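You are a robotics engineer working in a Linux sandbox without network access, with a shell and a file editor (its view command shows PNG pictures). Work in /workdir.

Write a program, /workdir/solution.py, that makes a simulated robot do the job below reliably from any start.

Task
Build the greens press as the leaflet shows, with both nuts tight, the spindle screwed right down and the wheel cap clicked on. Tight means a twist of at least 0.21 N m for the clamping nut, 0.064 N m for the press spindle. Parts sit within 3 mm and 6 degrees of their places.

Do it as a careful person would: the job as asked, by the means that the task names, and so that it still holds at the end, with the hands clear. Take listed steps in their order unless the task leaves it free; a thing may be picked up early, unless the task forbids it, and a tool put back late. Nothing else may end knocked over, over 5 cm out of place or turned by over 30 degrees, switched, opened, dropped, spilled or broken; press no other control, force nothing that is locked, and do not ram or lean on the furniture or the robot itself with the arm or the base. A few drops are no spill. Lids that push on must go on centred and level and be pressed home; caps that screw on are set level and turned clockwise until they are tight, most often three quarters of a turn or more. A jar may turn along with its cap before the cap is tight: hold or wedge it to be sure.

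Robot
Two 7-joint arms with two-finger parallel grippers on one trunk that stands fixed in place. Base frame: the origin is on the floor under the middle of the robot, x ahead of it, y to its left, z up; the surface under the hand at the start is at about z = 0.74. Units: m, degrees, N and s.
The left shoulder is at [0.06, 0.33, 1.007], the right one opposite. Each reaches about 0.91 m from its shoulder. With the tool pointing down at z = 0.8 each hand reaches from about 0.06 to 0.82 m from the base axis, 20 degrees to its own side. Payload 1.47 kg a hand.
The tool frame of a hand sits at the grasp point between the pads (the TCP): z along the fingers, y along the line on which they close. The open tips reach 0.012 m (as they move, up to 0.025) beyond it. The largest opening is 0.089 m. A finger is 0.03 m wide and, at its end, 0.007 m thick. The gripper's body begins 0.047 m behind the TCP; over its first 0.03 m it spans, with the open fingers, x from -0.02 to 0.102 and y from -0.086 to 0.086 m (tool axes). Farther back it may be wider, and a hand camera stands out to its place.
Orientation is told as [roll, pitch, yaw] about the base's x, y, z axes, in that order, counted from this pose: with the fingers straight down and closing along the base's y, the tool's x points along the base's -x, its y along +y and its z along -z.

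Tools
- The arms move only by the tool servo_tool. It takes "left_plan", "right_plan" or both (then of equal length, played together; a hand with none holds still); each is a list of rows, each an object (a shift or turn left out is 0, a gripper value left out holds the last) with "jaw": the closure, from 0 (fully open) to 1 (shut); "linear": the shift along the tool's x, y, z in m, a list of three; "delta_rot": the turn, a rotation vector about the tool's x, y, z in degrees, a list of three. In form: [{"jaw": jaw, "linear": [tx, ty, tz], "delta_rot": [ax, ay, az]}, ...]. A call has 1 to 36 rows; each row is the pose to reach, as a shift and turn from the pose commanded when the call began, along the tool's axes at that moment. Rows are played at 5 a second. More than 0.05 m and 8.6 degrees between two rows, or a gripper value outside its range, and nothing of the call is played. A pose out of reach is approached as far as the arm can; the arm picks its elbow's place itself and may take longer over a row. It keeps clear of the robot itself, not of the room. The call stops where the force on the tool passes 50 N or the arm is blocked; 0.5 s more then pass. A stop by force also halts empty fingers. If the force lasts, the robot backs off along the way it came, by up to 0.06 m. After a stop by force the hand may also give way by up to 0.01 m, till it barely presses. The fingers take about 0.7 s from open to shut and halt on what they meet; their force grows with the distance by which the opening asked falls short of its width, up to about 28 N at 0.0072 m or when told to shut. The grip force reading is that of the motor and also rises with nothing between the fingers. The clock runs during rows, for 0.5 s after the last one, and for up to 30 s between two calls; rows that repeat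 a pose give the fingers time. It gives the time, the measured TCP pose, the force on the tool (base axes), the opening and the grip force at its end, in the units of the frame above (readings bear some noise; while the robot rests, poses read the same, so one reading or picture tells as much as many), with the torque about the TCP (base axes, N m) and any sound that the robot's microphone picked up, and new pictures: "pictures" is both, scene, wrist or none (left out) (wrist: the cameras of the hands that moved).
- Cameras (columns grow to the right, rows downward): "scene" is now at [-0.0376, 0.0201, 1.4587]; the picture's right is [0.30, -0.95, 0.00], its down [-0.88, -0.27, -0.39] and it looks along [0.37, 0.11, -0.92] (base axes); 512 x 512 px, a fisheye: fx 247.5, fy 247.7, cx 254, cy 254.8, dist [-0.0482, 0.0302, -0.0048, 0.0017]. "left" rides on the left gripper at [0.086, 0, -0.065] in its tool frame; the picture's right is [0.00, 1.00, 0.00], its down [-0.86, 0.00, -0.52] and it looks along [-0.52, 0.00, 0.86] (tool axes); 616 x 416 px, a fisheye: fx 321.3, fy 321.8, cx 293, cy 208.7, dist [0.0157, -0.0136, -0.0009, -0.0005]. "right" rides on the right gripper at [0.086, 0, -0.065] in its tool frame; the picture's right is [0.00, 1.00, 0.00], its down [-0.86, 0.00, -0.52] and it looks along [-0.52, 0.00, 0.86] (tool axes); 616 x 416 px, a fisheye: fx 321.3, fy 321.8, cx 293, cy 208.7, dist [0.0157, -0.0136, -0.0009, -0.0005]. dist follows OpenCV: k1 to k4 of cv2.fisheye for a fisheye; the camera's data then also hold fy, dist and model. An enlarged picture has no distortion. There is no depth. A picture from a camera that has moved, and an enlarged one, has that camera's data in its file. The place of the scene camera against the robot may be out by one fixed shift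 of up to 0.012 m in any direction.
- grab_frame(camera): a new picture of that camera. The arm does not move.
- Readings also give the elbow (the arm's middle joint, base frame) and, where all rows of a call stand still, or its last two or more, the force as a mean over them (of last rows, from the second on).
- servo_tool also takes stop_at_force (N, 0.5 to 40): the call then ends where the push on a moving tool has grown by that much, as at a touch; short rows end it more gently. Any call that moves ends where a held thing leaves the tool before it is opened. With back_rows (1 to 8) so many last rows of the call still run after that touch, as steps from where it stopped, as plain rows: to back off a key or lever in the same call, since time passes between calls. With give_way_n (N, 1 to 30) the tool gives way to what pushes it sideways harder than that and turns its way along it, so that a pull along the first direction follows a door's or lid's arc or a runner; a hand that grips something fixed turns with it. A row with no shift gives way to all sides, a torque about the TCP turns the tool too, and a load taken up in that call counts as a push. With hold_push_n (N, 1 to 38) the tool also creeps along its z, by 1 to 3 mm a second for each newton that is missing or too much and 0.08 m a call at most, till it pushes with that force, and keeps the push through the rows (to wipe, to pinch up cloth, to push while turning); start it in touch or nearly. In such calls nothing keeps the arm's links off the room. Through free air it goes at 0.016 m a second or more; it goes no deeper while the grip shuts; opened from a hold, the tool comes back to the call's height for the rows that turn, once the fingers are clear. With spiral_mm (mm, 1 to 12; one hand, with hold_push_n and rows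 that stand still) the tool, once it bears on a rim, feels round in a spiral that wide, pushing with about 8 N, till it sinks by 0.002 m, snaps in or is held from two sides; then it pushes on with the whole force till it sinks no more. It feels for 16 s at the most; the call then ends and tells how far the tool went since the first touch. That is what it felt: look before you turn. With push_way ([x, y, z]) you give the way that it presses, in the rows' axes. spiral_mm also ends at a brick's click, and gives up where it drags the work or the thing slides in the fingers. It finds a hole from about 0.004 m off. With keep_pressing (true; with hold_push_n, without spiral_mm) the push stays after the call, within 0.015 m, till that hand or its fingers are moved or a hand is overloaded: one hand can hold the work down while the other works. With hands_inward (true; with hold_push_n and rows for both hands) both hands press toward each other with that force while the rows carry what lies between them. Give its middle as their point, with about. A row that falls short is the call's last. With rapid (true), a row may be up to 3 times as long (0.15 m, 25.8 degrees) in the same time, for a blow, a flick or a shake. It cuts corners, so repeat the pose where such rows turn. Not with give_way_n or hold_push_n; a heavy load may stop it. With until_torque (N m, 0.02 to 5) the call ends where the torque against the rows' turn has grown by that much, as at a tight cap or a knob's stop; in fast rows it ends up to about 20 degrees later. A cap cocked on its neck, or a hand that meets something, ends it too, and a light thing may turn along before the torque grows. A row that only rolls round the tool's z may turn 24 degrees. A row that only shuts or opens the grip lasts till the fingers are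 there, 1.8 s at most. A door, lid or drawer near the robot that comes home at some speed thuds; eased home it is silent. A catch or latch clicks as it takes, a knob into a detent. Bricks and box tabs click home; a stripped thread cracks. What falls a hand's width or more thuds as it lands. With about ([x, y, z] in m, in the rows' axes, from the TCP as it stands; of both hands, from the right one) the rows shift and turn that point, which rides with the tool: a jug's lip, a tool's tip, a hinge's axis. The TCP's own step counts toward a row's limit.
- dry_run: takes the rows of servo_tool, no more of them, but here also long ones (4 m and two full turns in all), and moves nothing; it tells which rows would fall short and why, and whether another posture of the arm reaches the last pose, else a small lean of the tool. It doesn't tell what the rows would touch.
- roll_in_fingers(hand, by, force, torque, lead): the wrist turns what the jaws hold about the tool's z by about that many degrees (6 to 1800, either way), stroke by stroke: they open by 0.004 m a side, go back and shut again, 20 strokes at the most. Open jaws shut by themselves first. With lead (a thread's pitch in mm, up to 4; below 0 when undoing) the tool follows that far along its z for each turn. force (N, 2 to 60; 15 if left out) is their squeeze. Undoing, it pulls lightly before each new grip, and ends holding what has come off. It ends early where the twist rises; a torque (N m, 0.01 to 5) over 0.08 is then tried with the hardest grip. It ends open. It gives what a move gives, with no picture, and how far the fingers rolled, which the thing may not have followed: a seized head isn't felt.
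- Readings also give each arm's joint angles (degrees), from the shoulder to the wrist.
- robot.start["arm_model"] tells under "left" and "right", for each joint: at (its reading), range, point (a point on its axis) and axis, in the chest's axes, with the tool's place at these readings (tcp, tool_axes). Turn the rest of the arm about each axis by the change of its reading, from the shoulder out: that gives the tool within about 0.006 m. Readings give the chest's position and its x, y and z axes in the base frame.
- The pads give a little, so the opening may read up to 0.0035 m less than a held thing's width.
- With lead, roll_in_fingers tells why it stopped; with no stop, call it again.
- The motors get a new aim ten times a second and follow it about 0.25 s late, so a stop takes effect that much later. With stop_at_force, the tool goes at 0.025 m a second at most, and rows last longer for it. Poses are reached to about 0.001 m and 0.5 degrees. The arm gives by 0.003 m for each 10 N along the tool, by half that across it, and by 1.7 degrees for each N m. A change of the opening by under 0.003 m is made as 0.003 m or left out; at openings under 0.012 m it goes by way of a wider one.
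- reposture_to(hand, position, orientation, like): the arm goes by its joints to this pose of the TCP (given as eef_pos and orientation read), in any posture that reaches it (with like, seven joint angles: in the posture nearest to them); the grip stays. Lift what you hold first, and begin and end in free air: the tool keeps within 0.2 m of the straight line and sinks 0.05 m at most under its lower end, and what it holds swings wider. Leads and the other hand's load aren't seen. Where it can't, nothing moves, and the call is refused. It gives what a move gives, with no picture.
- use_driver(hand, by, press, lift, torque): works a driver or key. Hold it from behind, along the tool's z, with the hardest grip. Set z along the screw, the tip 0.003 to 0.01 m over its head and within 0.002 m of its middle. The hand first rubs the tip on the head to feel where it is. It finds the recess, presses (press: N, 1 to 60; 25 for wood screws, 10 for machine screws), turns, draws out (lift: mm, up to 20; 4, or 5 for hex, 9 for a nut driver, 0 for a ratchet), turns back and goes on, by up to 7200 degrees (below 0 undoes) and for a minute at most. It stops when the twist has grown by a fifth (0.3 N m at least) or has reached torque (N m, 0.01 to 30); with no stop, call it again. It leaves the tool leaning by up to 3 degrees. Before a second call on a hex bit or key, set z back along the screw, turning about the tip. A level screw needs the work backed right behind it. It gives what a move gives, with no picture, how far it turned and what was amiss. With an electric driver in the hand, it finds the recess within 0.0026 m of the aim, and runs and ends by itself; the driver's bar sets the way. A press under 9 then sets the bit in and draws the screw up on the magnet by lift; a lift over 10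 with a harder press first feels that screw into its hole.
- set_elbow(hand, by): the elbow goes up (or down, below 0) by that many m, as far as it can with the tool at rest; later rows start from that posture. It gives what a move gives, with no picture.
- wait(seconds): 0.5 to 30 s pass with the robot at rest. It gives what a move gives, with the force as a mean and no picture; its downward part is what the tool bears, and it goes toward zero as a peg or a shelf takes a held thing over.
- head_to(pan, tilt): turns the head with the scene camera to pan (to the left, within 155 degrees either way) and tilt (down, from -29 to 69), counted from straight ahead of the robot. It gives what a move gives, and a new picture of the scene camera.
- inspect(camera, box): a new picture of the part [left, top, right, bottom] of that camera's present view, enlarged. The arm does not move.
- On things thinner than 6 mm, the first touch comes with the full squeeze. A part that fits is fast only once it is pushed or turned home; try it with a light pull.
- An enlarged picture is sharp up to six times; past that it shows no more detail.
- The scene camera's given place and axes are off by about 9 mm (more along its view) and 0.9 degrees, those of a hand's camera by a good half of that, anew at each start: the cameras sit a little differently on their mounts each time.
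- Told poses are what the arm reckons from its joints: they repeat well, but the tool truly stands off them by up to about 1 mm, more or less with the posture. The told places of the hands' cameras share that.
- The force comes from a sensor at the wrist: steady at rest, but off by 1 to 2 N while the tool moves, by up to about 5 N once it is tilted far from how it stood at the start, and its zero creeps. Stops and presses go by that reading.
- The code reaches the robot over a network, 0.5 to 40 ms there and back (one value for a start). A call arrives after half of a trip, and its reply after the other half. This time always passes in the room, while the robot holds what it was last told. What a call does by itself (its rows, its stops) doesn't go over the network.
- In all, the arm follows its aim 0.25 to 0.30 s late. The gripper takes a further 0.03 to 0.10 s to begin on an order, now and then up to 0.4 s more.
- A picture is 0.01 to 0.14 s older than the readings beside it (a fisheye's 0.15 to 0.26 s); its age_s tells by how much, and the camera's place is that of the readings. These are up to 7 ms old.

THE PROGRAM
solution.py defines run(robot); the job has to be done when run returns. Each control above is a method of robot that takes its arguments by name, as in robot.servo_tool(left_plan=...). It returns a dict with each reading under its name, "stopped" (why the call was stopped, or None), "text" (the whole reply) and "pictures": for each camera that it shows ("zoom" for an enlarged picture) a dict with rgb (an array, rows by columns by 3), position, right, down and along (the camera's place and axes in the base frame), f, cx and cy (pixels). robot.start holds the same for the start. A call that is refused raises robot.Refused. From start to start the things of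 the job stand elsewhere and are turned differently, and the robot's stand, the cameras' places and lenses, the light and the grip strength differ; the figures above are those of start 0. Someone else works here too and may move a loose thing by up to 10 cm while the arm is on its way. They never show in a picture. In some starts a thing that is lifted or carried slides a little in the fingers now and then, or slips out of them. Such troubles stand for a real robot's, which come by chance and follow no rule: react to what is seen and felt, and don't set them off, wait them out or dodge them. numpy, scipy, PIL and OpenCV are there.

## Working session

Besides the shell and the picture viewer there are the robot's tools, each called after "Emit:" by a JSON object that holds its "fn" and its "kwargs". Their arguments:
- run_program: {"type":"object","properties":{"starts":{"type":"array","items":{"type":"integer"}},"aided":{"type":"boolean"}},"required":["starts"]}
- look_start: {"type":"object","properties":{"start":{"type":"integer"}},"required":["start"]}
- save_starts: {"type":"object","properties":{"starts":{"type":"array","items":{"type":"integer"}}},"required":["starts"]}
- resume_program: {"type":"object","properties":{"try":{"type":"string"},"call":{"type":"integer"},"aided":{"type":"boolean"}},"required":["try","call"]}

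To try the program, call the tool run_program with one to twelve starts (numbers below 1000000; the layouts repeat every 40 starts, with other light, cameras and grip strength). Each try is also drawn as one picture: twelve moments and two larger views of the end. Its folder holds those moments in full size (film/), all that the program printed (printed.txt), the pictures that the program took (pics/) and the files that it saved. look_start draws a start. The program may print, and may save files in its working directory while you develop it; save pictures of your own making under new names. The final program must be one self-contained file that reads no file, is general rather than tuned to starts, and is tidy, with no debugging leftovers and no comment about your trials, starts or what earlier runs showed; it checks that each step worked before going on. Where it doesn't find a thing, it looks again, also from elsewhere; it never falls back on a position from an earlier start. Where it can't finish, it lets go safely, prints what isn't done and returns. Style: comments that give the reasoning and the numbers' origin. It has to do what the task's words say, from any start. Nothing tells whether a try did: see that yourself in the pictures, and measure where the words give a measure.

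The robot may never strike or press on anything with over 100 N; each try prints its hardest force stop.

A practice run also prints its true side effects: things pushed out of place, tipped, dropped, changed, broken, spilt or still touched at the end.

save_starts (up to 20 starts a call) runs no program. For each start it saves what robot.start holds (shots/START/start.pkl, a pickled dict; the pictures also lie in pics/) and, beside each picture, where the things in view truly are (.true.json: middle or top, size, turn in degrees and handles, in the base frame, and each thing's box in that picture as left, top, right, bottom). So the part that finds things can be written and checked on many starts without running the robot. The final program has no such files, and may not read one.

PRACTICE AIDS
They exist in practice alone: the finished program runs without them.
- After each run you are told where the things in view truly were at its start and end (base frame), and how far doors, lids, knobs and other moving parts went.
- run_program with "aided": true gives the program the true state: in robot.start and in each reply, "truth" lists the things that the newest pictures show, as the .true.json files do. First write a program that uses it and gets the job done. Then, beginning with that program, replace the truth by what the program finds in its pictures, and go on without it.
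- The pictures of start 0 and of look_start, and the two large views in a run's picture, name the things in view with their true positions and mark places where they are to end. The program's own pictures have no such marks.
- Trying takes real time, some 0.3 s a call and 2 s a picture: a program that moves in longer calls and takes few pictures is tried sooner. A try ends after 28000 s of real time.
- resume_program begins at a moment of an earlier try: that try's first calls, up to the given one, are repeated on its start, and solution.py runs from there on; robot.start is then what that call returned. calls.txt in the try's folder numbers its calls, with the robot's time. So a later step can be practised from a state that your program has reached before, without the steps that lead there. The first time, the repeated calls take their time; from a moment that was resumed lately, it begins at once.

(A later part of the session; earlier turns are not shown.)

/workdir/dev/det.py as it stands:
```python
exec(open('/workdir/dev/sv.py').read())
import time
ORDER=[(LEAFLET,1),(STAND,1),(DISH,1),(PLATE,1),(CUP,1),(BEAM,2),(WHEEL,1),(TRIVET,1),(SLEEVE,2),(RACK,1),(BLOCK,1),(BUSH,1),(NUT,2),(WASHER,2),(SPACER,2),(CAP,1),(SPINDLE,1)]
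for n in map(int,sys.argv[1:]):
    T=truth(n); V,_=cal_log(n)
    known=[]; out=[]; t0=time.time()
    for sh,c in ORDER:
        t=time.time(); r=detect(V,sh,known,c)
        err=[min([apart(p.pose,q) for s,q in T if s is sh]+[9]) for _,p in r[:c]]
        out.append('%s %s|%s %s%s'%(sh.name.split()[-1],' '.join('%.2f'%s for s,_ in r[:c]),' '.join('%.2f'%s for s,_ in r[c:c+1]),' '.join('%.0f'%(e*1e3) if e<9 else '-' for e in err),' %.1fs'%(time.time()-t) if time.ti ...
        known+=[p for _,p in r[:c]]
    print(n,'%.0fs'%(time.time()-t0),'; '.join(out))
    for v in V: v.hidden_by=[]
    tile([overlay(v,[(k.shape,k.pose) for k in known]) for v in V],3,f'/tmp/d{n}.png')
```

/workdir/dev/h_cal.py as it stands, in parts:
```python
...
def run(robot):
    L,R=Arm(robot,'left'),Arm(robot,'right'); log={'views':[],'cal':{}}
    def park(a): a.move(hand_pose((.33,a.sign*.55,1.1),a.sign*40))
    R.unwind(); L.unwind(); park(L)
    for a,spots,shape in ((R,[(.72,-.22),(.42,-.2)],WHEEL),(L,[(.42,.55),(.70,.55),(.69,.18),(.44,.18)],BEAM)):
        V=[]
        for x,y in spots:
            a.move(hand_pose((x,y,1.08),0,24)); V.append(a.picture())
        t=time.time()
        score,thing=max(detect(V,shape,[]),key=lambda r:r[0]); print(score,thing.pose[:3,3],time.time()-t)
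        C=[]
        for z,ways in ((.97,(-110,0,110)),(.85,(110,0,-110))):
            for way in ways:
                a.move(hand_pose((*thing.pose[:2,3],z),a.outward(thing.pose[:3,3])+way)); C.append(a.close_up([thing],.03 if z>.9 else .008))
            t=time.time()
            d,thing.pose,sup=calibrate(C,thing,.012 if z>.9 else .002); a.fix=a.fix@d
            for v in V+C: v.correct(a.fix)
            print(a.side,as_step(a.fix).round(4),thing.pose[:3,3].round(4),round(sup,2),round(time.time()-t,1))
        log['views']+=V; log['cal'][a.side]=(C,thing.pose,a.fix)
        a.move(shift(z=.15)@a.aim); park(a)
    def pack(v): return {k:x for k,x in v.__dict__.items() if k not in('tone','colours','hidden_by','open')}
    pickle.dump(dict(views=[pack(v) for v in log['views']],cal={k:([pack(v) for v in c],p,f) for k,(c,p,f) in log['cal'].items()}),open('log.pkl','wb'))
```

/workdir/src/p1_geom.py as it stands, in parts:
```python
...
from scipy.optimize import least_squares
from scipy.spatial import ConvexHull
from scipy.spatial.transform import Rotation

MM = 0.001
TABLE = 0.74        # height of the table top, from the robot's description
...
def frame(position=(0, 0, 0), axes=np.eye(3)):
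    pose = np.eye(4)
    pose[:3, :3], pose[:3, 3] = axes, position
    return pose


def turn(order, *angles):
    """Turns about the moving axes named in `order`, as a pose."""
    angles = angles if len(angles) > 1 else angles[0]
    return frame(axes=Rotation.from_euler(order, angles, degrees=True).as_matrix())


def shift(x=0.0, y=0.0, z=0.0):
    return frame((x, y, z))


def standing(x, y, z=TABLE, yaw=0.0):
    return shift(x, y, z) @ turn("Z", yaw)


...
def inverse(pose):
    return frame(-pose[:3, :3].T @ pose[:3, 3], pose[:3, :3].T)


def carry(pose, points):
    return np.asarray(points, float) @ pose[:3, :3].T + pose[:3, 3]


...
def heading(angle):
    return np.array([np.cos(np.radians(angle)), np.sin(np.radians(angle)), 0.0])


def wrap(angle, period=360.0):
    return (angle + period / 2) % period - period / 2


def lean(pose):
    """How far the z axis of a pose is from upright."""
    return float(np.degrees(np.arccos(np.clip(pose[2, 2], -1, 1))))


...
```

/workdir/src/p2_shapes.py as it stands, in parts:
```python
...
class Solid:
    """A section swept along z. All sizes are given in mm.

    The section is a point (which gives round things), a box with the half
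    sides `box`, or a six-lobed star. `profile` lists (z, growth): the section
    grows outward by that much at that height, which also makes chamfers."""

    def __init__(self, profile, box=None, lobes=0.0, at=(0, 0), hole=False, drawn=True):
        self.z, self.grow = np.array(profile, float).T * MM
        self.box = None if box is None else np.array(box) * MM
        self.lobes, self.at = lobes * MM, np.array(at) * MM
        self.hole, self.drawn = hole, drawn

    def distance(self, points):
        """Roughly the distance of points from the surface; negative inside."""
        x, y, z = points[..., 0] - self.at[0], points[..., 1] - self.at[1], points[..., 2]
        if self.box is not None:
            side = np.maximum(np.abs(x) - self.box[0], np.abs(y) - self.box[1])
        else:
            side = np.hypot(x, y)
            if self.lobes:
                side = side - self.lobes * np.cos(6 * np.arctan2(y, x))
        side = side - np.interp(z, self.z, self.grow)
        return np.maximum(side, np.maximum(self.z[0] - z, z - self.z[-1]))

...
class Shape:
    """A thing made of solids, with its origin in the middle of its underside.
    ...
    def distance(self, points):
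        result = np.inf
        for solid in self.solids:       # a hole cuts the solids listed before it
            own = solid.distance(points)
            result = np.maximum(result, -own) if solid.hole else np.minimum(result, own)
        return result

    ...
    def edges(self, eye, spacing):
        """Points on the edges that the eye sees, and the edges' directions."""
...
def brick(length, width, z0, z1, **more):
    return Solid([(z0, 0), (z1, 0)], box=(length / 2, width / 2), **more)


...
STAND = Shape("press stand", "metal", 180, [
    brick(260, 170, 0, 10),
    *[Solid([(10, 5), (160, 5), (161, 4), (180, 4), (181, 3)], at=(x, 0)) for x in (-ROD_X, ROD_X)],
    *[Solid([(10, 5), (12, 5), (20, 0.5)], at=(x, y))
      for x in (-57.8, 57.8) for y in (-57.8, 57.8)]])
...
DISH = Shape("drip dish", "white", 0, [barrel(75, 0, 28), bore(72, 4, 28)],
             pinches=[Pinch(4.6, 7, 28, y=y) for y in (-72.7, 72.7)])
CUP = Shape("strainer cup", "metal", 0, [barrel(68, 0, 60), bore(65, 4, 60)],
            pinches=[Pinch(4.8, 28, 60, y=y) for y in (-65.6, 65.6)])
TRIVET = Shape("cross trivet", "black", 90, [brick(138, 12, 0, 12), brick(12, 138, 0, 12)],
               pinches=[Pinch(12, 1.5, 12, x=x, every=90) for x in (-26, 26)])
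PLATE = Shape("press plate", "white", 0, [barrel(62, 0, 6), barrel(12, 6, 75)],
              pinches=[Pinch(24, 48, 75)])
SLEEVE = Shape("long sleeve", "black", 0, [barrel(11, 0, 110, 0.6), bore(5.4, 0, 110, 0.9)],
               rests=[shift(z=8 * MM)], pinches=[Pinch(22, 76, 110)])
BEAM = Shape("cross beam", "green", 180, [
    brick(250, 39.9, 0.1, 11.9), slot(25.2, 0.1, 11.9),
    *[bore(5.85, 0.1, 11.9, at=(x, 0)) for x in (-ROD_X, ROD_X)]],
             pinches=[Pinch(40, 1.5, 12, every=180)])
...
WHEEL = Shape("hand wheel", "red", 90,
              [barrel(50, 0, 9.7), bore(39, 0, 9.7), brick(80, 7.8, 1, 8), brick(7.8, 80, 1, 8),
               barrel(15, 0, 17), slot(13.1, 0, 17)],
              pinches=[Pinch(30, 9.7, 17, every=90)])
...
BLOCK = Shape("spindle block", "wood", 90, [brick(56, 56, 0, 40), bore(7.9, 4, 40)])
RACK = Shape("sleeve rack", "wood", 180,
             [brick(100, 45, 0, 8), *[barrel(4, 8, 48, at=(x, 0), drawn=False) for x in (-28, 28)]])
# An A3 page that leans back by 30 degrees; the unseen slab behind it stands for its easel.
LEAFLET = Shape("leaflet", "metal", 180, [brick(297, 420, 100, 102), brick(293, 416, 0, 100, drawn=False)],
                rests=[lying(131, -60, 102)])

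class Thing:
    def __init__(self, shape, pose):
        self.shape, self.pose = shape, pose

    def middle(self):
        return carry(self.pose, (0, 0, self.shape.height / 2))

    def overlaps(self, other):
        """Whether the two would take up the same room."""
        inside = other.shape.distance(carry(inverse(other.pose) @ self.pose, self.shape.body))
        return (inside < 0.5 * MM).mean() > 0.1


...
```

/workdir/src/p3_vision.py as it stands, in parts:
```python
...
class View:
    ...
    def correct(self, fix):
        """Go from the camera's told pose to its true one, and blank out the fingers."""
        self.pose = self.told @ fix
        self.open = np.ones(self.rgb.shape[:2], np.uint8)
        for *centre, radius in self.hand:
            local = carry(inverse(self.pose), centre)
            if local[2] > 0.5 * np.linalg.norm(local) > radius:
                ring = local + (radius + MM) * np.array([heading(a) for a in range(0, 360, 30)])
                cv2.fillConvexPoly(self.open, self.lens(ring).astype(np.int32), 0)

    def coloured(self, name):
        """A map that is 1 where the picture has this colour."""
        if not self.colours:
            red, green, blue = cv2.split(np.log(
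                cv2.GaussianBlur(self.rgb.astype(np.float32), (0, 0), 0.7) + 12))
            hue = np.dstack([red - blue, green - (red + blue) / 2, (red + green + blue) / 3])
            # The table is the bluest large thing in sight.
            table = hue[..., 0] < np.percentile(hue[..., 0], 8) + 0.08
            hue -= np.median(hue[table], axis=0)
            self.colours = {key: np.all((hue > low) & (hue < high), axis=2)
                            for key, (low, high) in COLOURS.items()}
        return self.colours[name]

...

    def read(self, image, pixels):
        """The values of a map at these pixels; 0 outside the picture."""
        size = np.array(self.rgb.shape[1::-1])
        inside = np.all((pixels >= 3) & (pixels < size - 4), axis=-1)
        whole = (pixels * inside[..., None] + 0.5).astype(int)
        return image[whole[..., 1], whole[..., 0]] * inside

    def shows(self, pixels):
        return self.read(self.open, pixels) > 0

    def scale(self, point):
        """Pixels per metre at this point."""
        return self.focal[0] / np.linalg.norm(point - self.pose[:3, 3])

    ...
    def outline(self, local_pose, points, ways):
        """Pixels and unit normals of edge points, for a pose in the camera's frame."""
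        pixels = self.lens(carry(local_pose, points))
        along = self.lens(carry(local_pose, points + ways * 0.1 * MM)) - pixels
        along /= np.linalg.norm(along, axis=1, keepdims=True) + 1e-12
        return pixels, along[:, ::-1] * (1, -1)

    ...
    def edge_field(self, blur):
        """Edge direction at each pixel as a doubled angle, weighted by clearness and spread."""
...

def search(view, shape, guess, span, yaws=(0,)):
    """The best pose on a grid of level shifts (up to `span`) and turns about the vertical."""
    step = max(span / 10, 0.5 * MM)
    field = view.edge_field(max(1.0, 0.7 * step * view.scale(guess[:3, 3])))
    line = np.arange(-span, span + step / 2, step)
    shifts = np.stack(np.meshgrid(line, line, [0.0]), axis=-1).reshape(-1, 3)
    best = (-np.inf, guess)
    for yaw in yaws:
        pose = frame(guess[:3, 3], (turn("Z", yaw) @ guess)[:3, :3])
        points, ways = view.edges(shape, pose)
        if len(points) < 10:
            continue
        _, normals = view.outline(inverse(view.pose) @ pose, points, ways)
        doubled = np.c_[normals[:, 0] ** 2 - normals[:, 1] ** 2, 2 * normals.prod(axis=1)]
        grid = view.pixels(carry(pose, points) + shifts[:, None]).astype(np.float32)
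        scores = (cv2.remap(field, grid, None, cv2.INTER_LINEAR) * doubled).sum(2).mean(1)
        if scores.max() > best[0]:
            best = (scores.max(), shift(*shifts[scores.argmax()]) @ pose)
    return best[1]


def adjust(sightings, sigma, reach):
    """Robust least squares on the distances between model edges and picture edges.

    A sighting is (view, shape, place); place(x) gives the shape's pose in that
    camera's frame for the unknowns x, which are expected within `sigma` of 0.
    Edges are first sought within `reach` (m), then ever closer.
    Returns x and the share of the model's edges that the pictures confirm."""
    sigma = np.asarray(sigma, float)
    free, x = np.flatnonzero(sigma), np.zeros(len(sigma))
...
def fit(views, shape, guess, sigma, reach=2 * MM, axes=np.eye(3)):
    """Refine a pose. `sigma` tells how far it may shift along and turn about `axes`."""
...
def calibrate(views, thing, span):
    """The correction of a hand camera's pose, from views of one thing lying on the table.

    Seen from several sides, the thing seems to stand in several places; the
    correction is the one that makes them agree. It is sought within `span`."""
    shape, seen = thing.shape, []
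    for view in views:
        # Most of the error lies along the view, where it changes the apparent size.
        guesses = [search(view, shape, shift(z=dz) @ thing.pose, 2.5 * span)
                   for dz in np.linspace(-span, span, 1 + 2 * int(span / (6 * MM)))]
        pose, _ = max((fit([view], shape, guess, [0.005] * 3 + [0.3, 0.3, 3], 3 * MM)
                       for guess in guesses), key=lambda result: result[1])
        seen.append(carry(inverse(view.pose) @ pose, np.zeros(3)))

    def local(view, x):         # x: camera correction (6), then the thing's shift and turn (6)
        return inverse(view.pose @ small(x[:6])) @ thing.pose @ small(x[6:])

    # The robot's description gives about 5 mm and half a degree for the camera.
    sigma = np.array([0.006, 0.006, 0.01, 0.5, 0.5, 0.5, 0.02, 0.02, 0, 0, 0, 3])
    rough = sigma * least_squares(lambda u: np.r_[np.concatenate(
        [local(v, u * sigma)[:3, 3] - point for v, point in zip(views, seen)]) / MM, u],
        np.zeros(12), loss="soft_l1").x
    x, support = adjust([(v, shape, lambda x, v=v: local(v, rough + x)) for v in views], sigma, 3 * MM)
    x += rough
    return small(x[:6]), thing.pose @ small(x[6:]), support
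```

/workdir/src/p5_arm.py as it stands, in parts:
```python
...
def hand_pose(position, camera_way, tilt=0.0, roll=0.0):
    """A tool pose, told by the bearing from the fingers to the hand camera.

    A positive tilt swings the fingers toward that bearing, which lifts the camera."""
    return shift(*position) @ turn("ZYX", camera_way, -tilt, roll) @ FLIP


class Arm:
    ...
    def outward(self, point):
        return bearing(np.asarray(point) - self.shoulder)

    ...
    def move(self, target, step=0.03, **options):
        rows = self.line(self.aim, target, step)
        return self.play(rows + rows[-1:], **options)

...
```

View /tmp/d41.png

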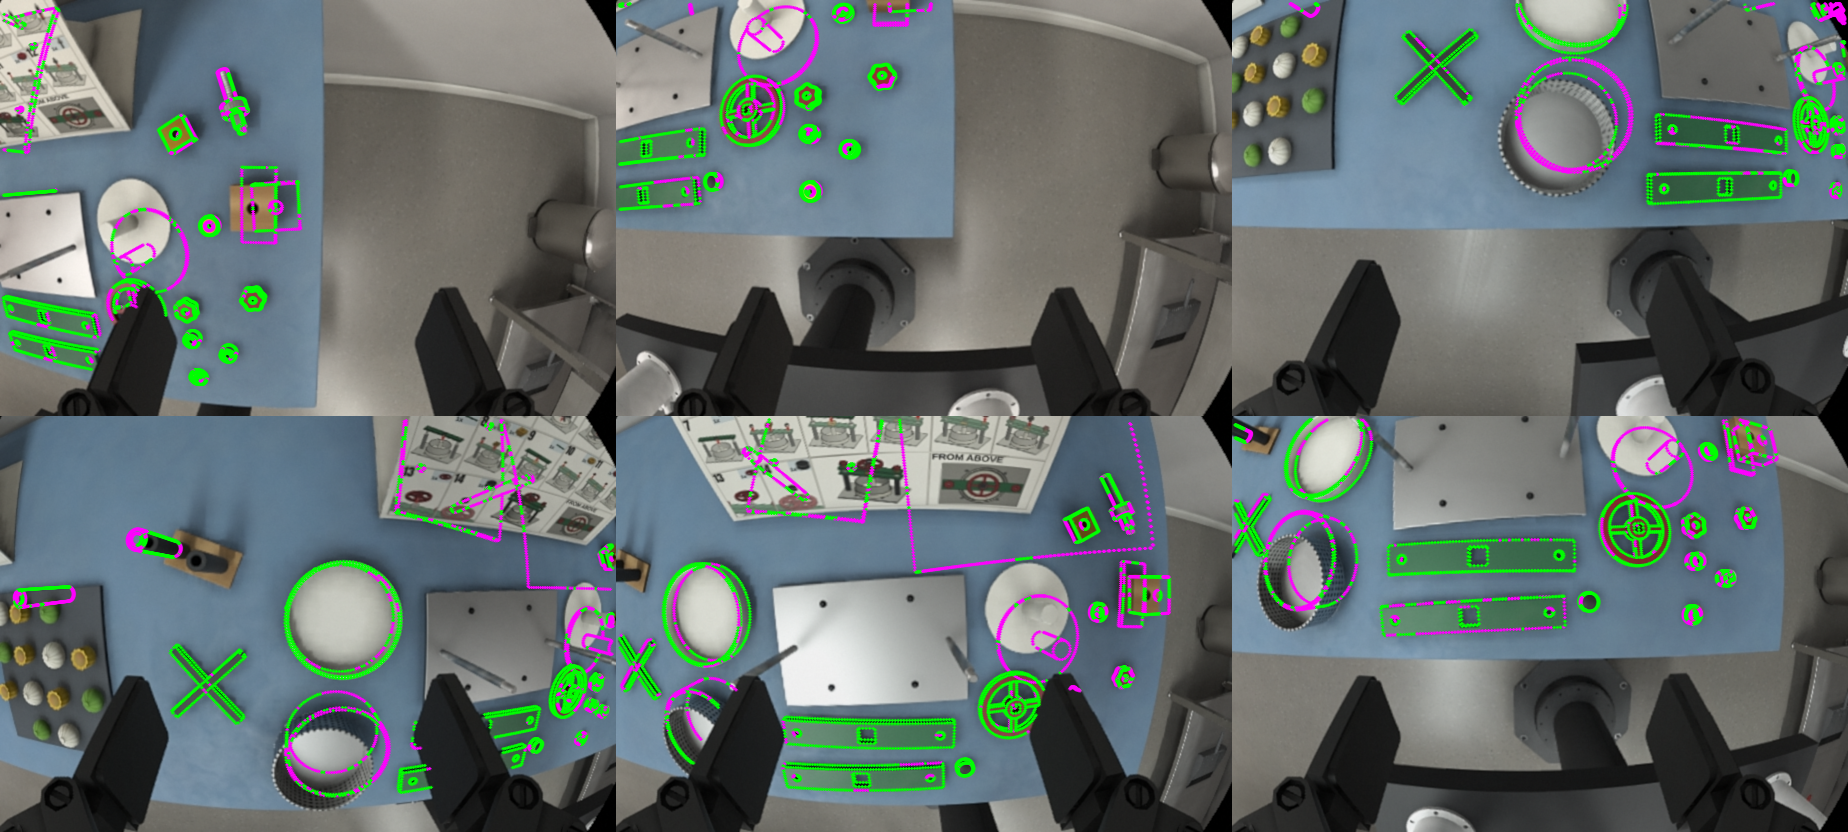

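```bash
cd /workdir && cat > src/p4_find.py <<'E'
# --------------------------------------------------------------------------
# Finding things anywhere on the table: first by colour, then by their edges
# --------------------------------------------------------------------------

class Survey:
    """Views of the table, laid over a grid of cells and layers above it."""

    CELL, LAYER = 2.5 * MM, 8 * MM
    AREA = ((0.1, 1.05), (-0.55, 0.95))     # a little more than the hands reach, in x and y

    def __init__(self, views):
        self.views, self.layers, self.maps = views, {}, {}
        self.grid = np.stack(np.meshgrid(*[np.arange(*span, self.CELL) for span in self.AREA],
                                         indexing="ij"), axis=-1)

    def layer(self, number):
        """For each view, the pixels of a layer's cells and how much they count."""
        if number not in self.layers:
            points = np.insert(self.grid, 2, TABLE + (number + 0.5) * self.LAYER, axis=2)
            self.layers[number] = []
            for view in self.views:
                pixels, rays = view.pixels(points).astype(np.float32), view.pose[:3, 3] - points
                # Steep views count most, since little is hidden from them.
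                steep = (rays[..., 2] / np.linalg.norm(rays, axis=2)).astype(np.float32) ** 6
                self.layers[number].append((pixels, steep * (steep > 0.02) * view.shows(pixels)))
        return self.layers[number]

    def evidence(self, colour, number):
        """Two maps: that a cell is filled with this colour, and that it is free of it.

        One view that sees the table through a cell proves it free."""
        if (colour, number) not in self.maps:
            filled, total, free = 0, 1e-3, 0
            for view, (pixels, weight) in zip(self.views, self.layer(number)):
                own, table = (view.read(view.coloured(name), pixels) for name in (colour, "table"))
                filled, total = filled + own * weight, total + weight
                free = np.maximum(free, (weight > 0) * np.float32(0.6 * table + 0.4 * ~own))
            self.maps[colour, number] = (filled / total, free)
        return self.maps[colour, number]

    def average(self, colour, kind, points):
        """The mean evidence at these points, with their origin put on each cell in turn."""
        return sum(np.roll(self.evidence(colour, int(max(0, z) / self.LAYER))[kind],
                           (-round(x / self.CELL), -round(y / self.CELL)), axis=(0, 1))
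                   for x, y, z in points) / len(points)

    def matches(self, shape, rest, known, count):
        """The places where the shape's colour fills it and the table shows round it."""
        bulk = carry(rest, shape.body)
        # The border: points a little outside the shape, as seen from above.
        ways = np.random.default_rng(0).uniform(0, 360, len(bulk))
        border = bulk + (5 * MM + shape.radius / 8) * np.array([heading(way) for way in ways])
        plumb = border[:, None] * (1, 1, 0) + np.linspace((0, 0, MM), (0, 0, bulk[:, 2].max()), 30)
        gaps = shape.distance(carry(inverse(rest), plumb)).min(axis=1)
        border = border[gaps > 0.6 * gaps.max()][:32]

        span = shape.period if lean(rest) % 180 < 1 else 360
        yaws = np.arange(0, max(span, 1), np.clip(0.4 / shape.radius, 5, 20))
        scores = np.array([self.average(shape.colour, 0, carry(turn("Z", yaw), bulk[:32]))
                           * self.average(shape.colour, 1, carry(turn("Z", yaw), border)) for yaw in yaws])
        found = []
        while len(found) < count and scores.max() > 0.3:
            k, i, j = np.unravel_index(scores.argmax(), scores.shape)
            thing = Thing(shape, standing(*self.grid[i, j], TABLE, yaws[k]) @ rest)
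            if not any(thing.overlaps(other, 0.3) for other in known):
                found.append((scores[k, i, j], thing))
            near = np.linalg.norm(self.grid - self.grid[i, j], axis=2) < max(0.02, shape.radius / 2)
            scores[(np.abs(wrap(yaws - yaws[k], max(span, 1))) < 95)[:, None, None] & near] = 0
        return found

    def detect(self, shape, known, count=1):
        """The likeliest things of this shape that aren't among the known ones, as (score, thing)."""
        results = []
        for rest in shape.rests:
            for colour, thing in self.matches(shape, rest, known, count + 3):
                body = carry(thing.pose, shape.body)
                views = sorted((v for v in self.views if v.shows(v.pixels(body)).mean() > 0.3),
                               key=lambda v: -v.scale(thing.middle()))[:2]
                for view in views:
                    view.hidden_by = known
                span = 6 * MM + shape.radius / 6
                yaws = (0,) if shape.period == 0 and lean(rest) % 180 < 1 else (-8, -4, 0, 4, 8)
                thing.pose, support = fit(views, shape, search(views, shape, thing.pose, span, yaws),
                                          [0.005, 0.005, 0, 0, 0, 4], span / 3)
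                results.append((colour * support, thing))
        found = []
        for score, thing in sorted(results, key=lambda result: -result[0]):
            if not any(thing.overlaps(other) for other in known + [other for _, other in found]):
                found.append((score, thing))
        return found


E
python3 - <<'E'
s=open('/workdir/src/p3_vision.py').read()
a=s.index('def search('); b=s.index('def adjust(')
s=s[:a]+'''def search(views, shape, guess, span, yaws=(0,)):
    """The best pose on a grid of level shifts (up to `span`) and turns about the vertical."""
    step = max(span / 10, 0.5 * MM)
    line = np.arange(-span, span + step / 2, step)
    shifts = np.stack(np.meshgrid(line, line, [0.0]), axis=-1).reshape(-1, 3)
    poses = [frame(guess[:3, 3], (turn("Z", yaw) @ guess)[:3, :3]) for yaw in yaws]
    scores = np.zeros((len(poses), len(shifts))) - 1e-3 * np.linalg.norm(shifts, axis=1)
    for view in views:
        field = view.edge_field(max(1.0, 0.7 * step * view.scale(guess[:3, 3])))
        for score, pose in zip(scores, poses):
            points, ways = view.edges(shape, pose)
            if len(points) >= 10:
                _, normals = view.outline(inverse(view.pose) @ pose, points, ways)
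                doubled = np.c_[normals[:, 0] ** 2 - normals[:, 1] ** 2, 2 * normals.prod(axis=1)]
                grid = view.pixels(carry(pose, points) + shifts[:, None]).astype(np.float32)
                score += (cv2.remap(field, grid, None, cv2.INTER_LINEAR) * doubled).sum(2).mean(1)
    best_pose, best_shift = np.unravel_index(scores.argmax(), scores.shape)
    return shift(*shifts[best_shift]) @ poses[best_pose]


'''+s[b:]
s=s.replace("search(view, shape, shift(z=dz)","search([view], shape, shift(z=dz)")
a=s.index('    def read(self, image'); b=s.index('    def scale(')
s=s[:a]+'''    def read(self, image, pixels):
        """Whether a map is set at these pixels; outside the picture it is not."""
        if not pixels.size:
            return np.zeros(pixels.shape[:-1], bool)
        grid = pixels.reshape(len(pixels) if pixels.ndim > 1 else 1, -1, 2).astype(np.float32)
        return cv2.remap(image, grid, None, cv2.INTER_NEAREST).reshape(pixels.shape[:-1]) > 0

    def shows(self, pixels):
        return self.read(self.open, pixels)

'''+s[b:]
s=s.replace("self.open = np.ones(self.rgb.shape[:2], np.uint8)\n","self.open = np.zeros(self.rgb.shape[:2], np.uint8)\n        self.open[3:-3, 3:-3] = 1\n")
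s=s.replace("np.all((hue > low) & (hue < high), axis=2)\n","np.all((hue > low) & (hue < high), axis=2).astype(np.uint8)\n")
open('/workdir/src/p3_vision.py','w').write(s)
s=open('/workdir/src/p2_shapes.py').read()
s=s.replace('''def overlaps(self, other):
        """Whether the two would take up the same room."""''','''def overlaps(self, other, share=0.1):
        """Whether the other one takes up this share of its room."""''').replace(".mean() > 0.1\n",".mean() > share\n")
open('/workdir/src/p2_shapes.py','w').write(s)
s=open('/workdir/src/p1_geom.py').read()
s=s.replace("from scipy.spatial import ConvexHull\n","")
open('/workdir/src/p1_geom.py','w').write(s)
s=open('/workdir/dev/det.py').read()
s=s.replace("ORDER=[(LEAFLET,1),(STAND,1),(DISH,1),(PLATE,1),(CUP,1),(BEAM,2),(WHEEL,1),(TRIVET,1),(SLEEVE,2),(RACK,1),(BLOCK,1),","ORDER=[(BEAM,2),(WHEEL,1),(STAND,1),(DISH,1),(PLATE,1),(CUP,1),(TRIVET,1),(LEAFLET,1),(SLEEVE,2),(BLOCK,1),(RACK,1),").replace("r=detect(V,sh,known,c)","r=S.detect(sh,known,c)").replace("known=[]; out","S=Survey(V); known=[]; out")
open('/workdir/dev/det.py','w').write(s)
E
python3 dev/det.py 41 42 43 46 47
```

```text
41 21s beam 0.88 0.68| 1 3; wheel 0.84| 3; stand 0.81|0.21 1 2.0s; dish 0.75|0.24 2; plate 0.65|0.29 2; cup 0.56| 2; trivet 0.83|0.24 2; leaflet 0.24|0.10 - 4.0s; sleeve 0.51 0.48|0.25 1 2; block 0.55|0.31 -; rack 0.25| -; bush 0.70|0.25 2; nut 0.78 0.70| 103 2; washer 0.58 0.57|0.22 2 2; spacer 0.71 0.48| 2 2; cap 0.77|0.28 -; spindle 0.59|0.24 - 3.5s
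42 22s beam 0.78 0.67| 14 11; wheel 0.60| 10; stand 0.67|0.36 6; dish 0.59|0.21 7; plate 0.91|0.09 1; cup 0.31|0.17 7; trivet 0.51|0.21 9; leaflet 0.29|0.22 - 3.9s; sleeve 0.51 0.21|0.20 1 2; block 0.82|0.23 -; rack 0.57| -; bush 0.65|0.21 0; nut 0.76 0.75| 104 1; washer 0.70 0.51|0.16 1 11; spacer 0.63 0.31|0.27 1 365; cap 0.55|0.24 -; spindle 0.35|0.25 - 3.7s
43 23s beam 0.88 0.86| 2 1; wheel 0.64| 3; stand 0.79|0.23 1; dish 0.64|0.20 3; plate 0.81|0.30 1; cup 0.46|0.23 2; trivet 0.79|0.25 1; leaflet 0.42|0.22 - 4.1s; sleeve 0.49 0.48|0.18 2 3; block 0.92| -; rack 0.47| -; bush 0.57|0.22 1; nut 0.90 0.88| 76 2; washer 0.78 0.62|0.19 2 1; spacer 0.71 0.60|0.00 2 1; cap 0.60|0.31 -; spindle 0.65|0.31 - 3.2s
46 23s beam 0.93 0.93| 0 1 2.1s; wheel 0.89| 2; stand 0.81|0.39 0 2.3s; dish 0.74|0.22 1; plate 0.89|0.12 2; cup 0.49|0.17 2; trivet 0.77|0.21 0; leaflet 0.33|0.20 - 3.9s; sleeve 0.45 0.44|0.26 1 1; block 0.57|0.33 -; rack 0.54| -; bush 0.83|0.22 1; nut 0.86 0.77| 67 1; washer 0.85 0.82|0.15 2 1; spacer 0.79 0.76|0.29 2 1; cap 0.70|0.32 -; spindle 0.26|0.22 - 3.3s
47 24s beam 0.88 0.84| 2 1 2.2s; wheel 0.86| 1; stand 0.71|0.34 1 2.2s; dish 0.48|0.21 3; plate 0.78|0.22 1; cup 0.39|0.18 3; trivet 0.67|0.19 1; leaflet 0.25|0.16 - 4.2s; sleeve 0.27 0.26|0.23 4 5; block 0.81|0.24 -; rack 0.33| -; bush 0.67|0.22 2; nut 0.66 0.62| 1 149; washer 0.53 0.50|0.17 1 1; spacer 0.61 0.52| 0 2; cap 0.50|0.31 -; spindle 0.21|0.18 - 3.8s
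```

View /tmp/d47.png

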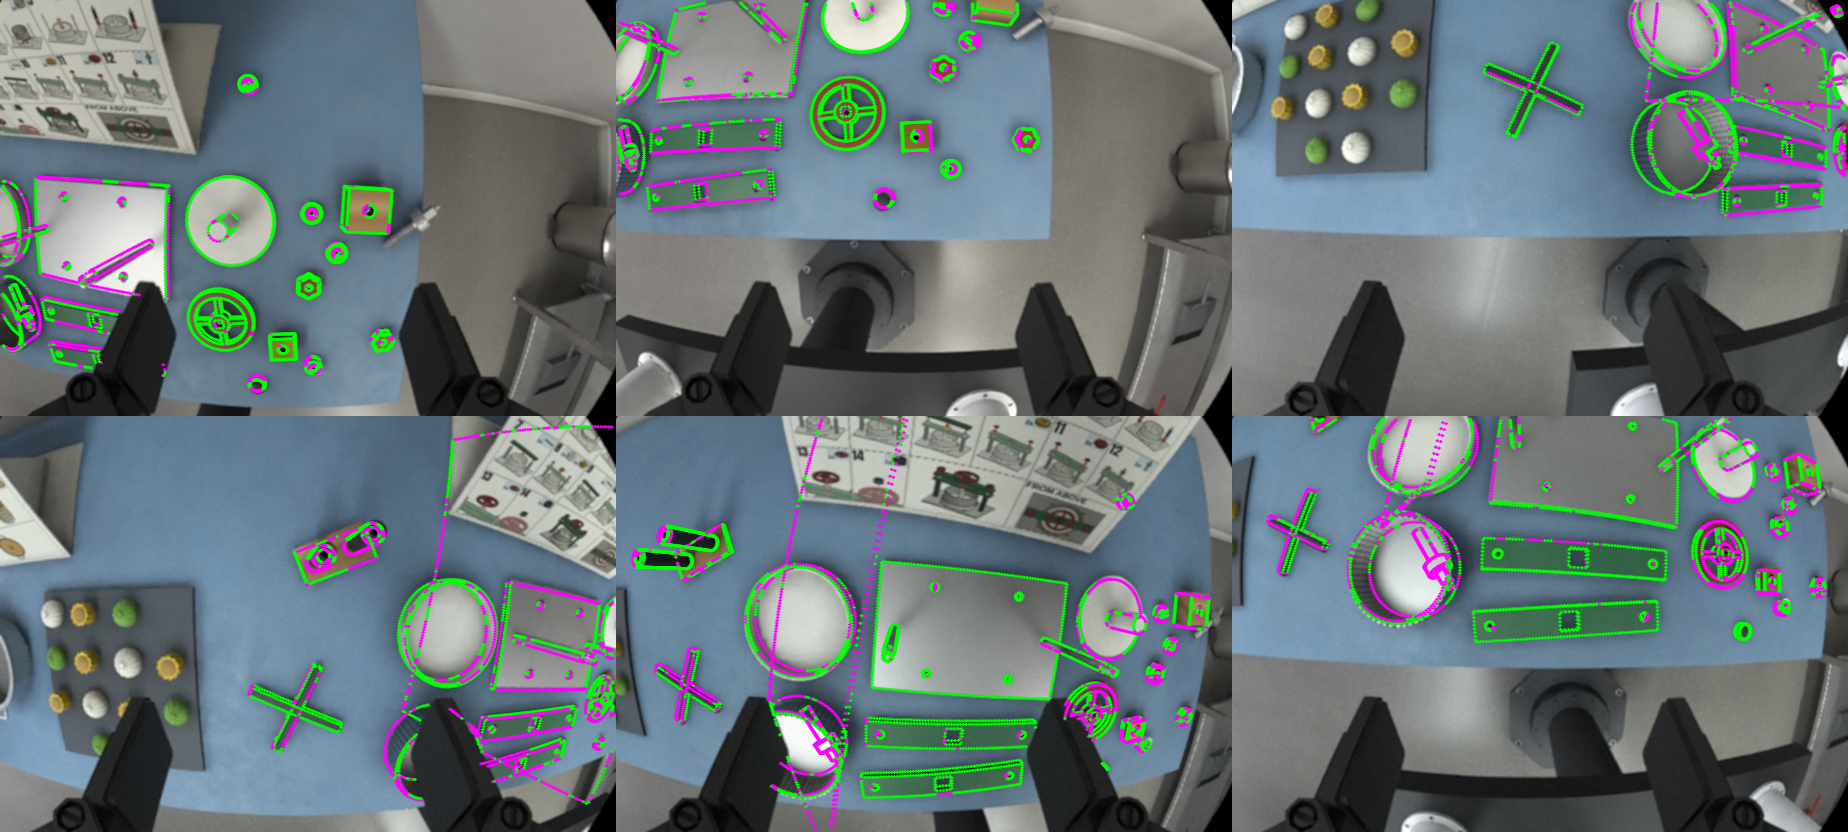

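```bash
cd /workdir && python3 - <<'E'
s=open('src/p2_shapes.py').read()
s=s.replace('''    grows outward by that much at that height, which also makes chamfers."""

    def __init__(self, profile, box=None, lobes=0.0, at=(0, 0), hole=False, drawn=True):''','''    grows outward by that much at that height, which also makes chamfers.
    A solid that isn't `drawn` is only an obstacle; it may `slant` along x."""

    def __init__(self, profile, box=None, lobes=0.0, at=(0, 0), hole=False, drawn=True, slant=0.0):''')
s=s.replace("self.hole, self.drawn = hole, drawn","self.hole, self.drawn, self.slant = hole, drawn, slant")
s=s.replace("x, y, z = points[..., 0] - self.at[0], points[..., 1] - self.at[1], points[..., 2]\n","z = points[..., 2]\n        x, y = points[..., 0] - self.at[0] - self.slant * z, points[..., 1] - self.at[1]\n")
a=s.index("# An A3 page"); b=s.index("class Thing:")
s=s[:a]+'''# An A3 page that leans back by 30 degrees, away from the robot, over its base.
LEAFLET = Shape("leaflet", "metal", 180,
                [brick(192, 420, 0, 3), brick(60, 418, 3, 260, at=(-66, 0), drawn=False, slant=0.577)],
                rests=[turn("Z", -90)])


'''+s[b:]
open('src/p2_shapes.py','w').write(s)
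s=open('src/p4_find.py').read()
s=s.replace('''                                         indexing="ij"), axis=-1)
''','''                                         indexing="ij"), axis=-1)
        # The table top is the convex hull of the larger patches of its colour.
        blue = sum(view.read(view.coloured("table"), pixels) * weight - 0.5 * weight
                   for view, (pixels, weight) in zip(views, self.layer(0))) > 0
        blue = cv2.morphologyEx(blue.astype(np.uint8), cv2.MORPH_OPEN, np.ones((9, 9)))
        self.table = np.zeros_like(blue)
        if blue.any():
            cv2.fillConvexPoly(self.table, cv2.convexHull(cv2.findNonZero(blue)), 1)
''')
s=s.replace('''        One view that sees the table through a cell proves it free."""''','''        One view that sees the table or a wooden holder through a cell proves it free.
        Beyond the table's edge the grey floor tells little either way."""''')
s=s.replace('''                own, table = (view.read(view.coloured(name), pixels) for name in (colour, "table"))
                filled, total = filled + own * weight, total + weight
                free = np.maximum(free, (weight > 0) * np.float32(0.6 * table + 0.4 * ~own))
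            self.maps[colour, number] = (filled / total, free)''','''                own = view.read(view.coloured(colour), pixels)
                ground = view.read(view.coloured("table") | view.coloured("wood"), pixels)
                filled, total = filled + own * weight, total + weight
                free = np.maximum(free, (weight > 0) * ~own * np.float32(0.4 + 0.6 * ground))
            self.maps[colour, number] = (filled / total * np.float32(0.5 + 0.5 * self.table),
                                         np.where(self.table, free, np.float32(0.4)))''')
s=s.replace("plumb = border[:, None] * (1, 1, 0) + np.linspace((0, 0, MM), (0, 0, bulk[:, 2].max()), 30)","plumb = border[:, None] * (1, 1, 0) + np.linspace((0, 0, MM), (0, 0, bulk[:, 2].max()), 30)")
open('src/p4_find.py','w').write(s)
s=open('dev/h_cal.py').read()
s=s.replace("max(detect(V,shape,[]),key=lambda r:r[0])","Survey(V).detect(shape,[])[0]")
s=s.replace('''            for way in ways:
                a.move(hand_pose((*thing.pose[:2,3],z),a.outward(thing.pose[:3,3])+way));''','''            for way,aside in zip(ways,(1,-1,0)):
                way+=a.outward(thing.pose[:3,3])
                a.move(hand_pose(thing.pose[:3,3]*(1,1,0)+(0,0,z)+aside*.3*(z-TABLE)*heading(way+90),way));''')
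open('dev/h_cal.py','w').write(s)
E
python3 dev/det.py 41 42 43 46 47; python3 - <<'E'
import cv2,numpy as np
ims=[cv2.imread(f'/tmp/d{n}.png') for n in (42,46,47)]
cv2.imwrite('/tmp/a.png',np.vstack([np.hstack([i[:416,:616] for i in ims]),np.hstack([i[416:,616:1232] for i in ims])]))
E
```

```text
41 20s beam 0.88 0.68| 1 3; wheel 0.84| 3; stand 0.81|0.35 1 2.3s; dish 0.75|0.24 2; plate 0.65|0.29 2; cup 0.56| 2; trivet 0.83|0.24 2; leaflet 0.55|0.13 -; sleeve 0.68 0.56|0.33 2 1; block 0.55|0.30 -; rack 0.27| -; bush 0.70|0.24 2; nut 0.78 0.70| 103 2; washer 0.58 0.57| 2 2; spacer 0.71 0.48| 2 2; cap 0.77|0.20 -; spindle 0.59|0.34 - 3.5s
42 21s beam 0.78 0.67| 14 11; wheel 0.60| 10; stand 0.67|0.38 6 2.4s; dish 0.59|0.21 7; plate 0.91| 1; cup 0.31|0.24 7; trivet 0.51|0.21 9; leaflet 0.44|0.35 -; sleeve 0.63 0.32|0.20 1 2; block 0.82|0.23 -; rack 0.57| -; bush 0.65|0.22 0; nut 0.76 0.75| 104 1; washer 0.70 0.51|0.26 1 11; spacer 0.63 0.31|0.29 1 365; cap 0.55|0.30 -; spindle 0.35|0.25 - 4.0s
43 21s beam 0.88 0.86| 2 1; wheel 0.64| 3; stand 0.79|0.33 1 2.4s; dish 0.64|0.20 3; plate 0.81|0.27 1; cup 0.46|0.23 2; trivet 0.79|0.25 1; leaflet 0.90|0.23 -; sleeve 0.63 0.58|0.18 2 3; block 0.92| -; rack 0.47| -; bush 0.58|0.23 1; nut 0.90 0.88| 76 2; washer 0.78 0.62|0.26 2 1; spacer 0.71 0.60|0.00 2 1; cap 0.60|0.30 -; spindle 0.65|0.46 - 3.5s
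46 20s beam 0.93 0.93| 0 1; wheel 0.89| 2; stand 0.81|0.39 0 2.3s; dish 0.74|0.22 1; plate 0.89|0.36 2; cup 0.49|0.18 2; trivet 0.77|0.22 0; leaflet 0.89|0.52 -; sleeve 0.68 0.63|0.31 1 1; block 0.57|0.27 -; rack 0.56| -; bush 0.78|0.22 1; nut 0.86 0.77| 67 1; washer 0.85 0.82| 2 1; spacer 0.79 0.76|0.22 2 1; cap 0.70|0.20 -; spindle 0.26|0.25 - 3.7s
47 19s beam 0.88 0.84| 2 1; wheel 0.86| 1; stand 0.71|0.36 1 2.2s; dish 0.48|0.21 3; plate 0.78|0.22 1; cup 0.39|0.18 3; trivet 0.67|0.20 1; leaflet 0.57|0.31 -; sleeve 0.38 0.37|0.23 4 5; block 0.81|0.24 -; rack 0.33| -; bush 0.67|0.16 2; nut 0.66 0.62| 1 149; washer 0.53 0.50|0.00 1 1; spacer 0.61 0.52| 0 2; cap 0.50|0.00 -; spindle 0.21|0.18 - 3.5s
```

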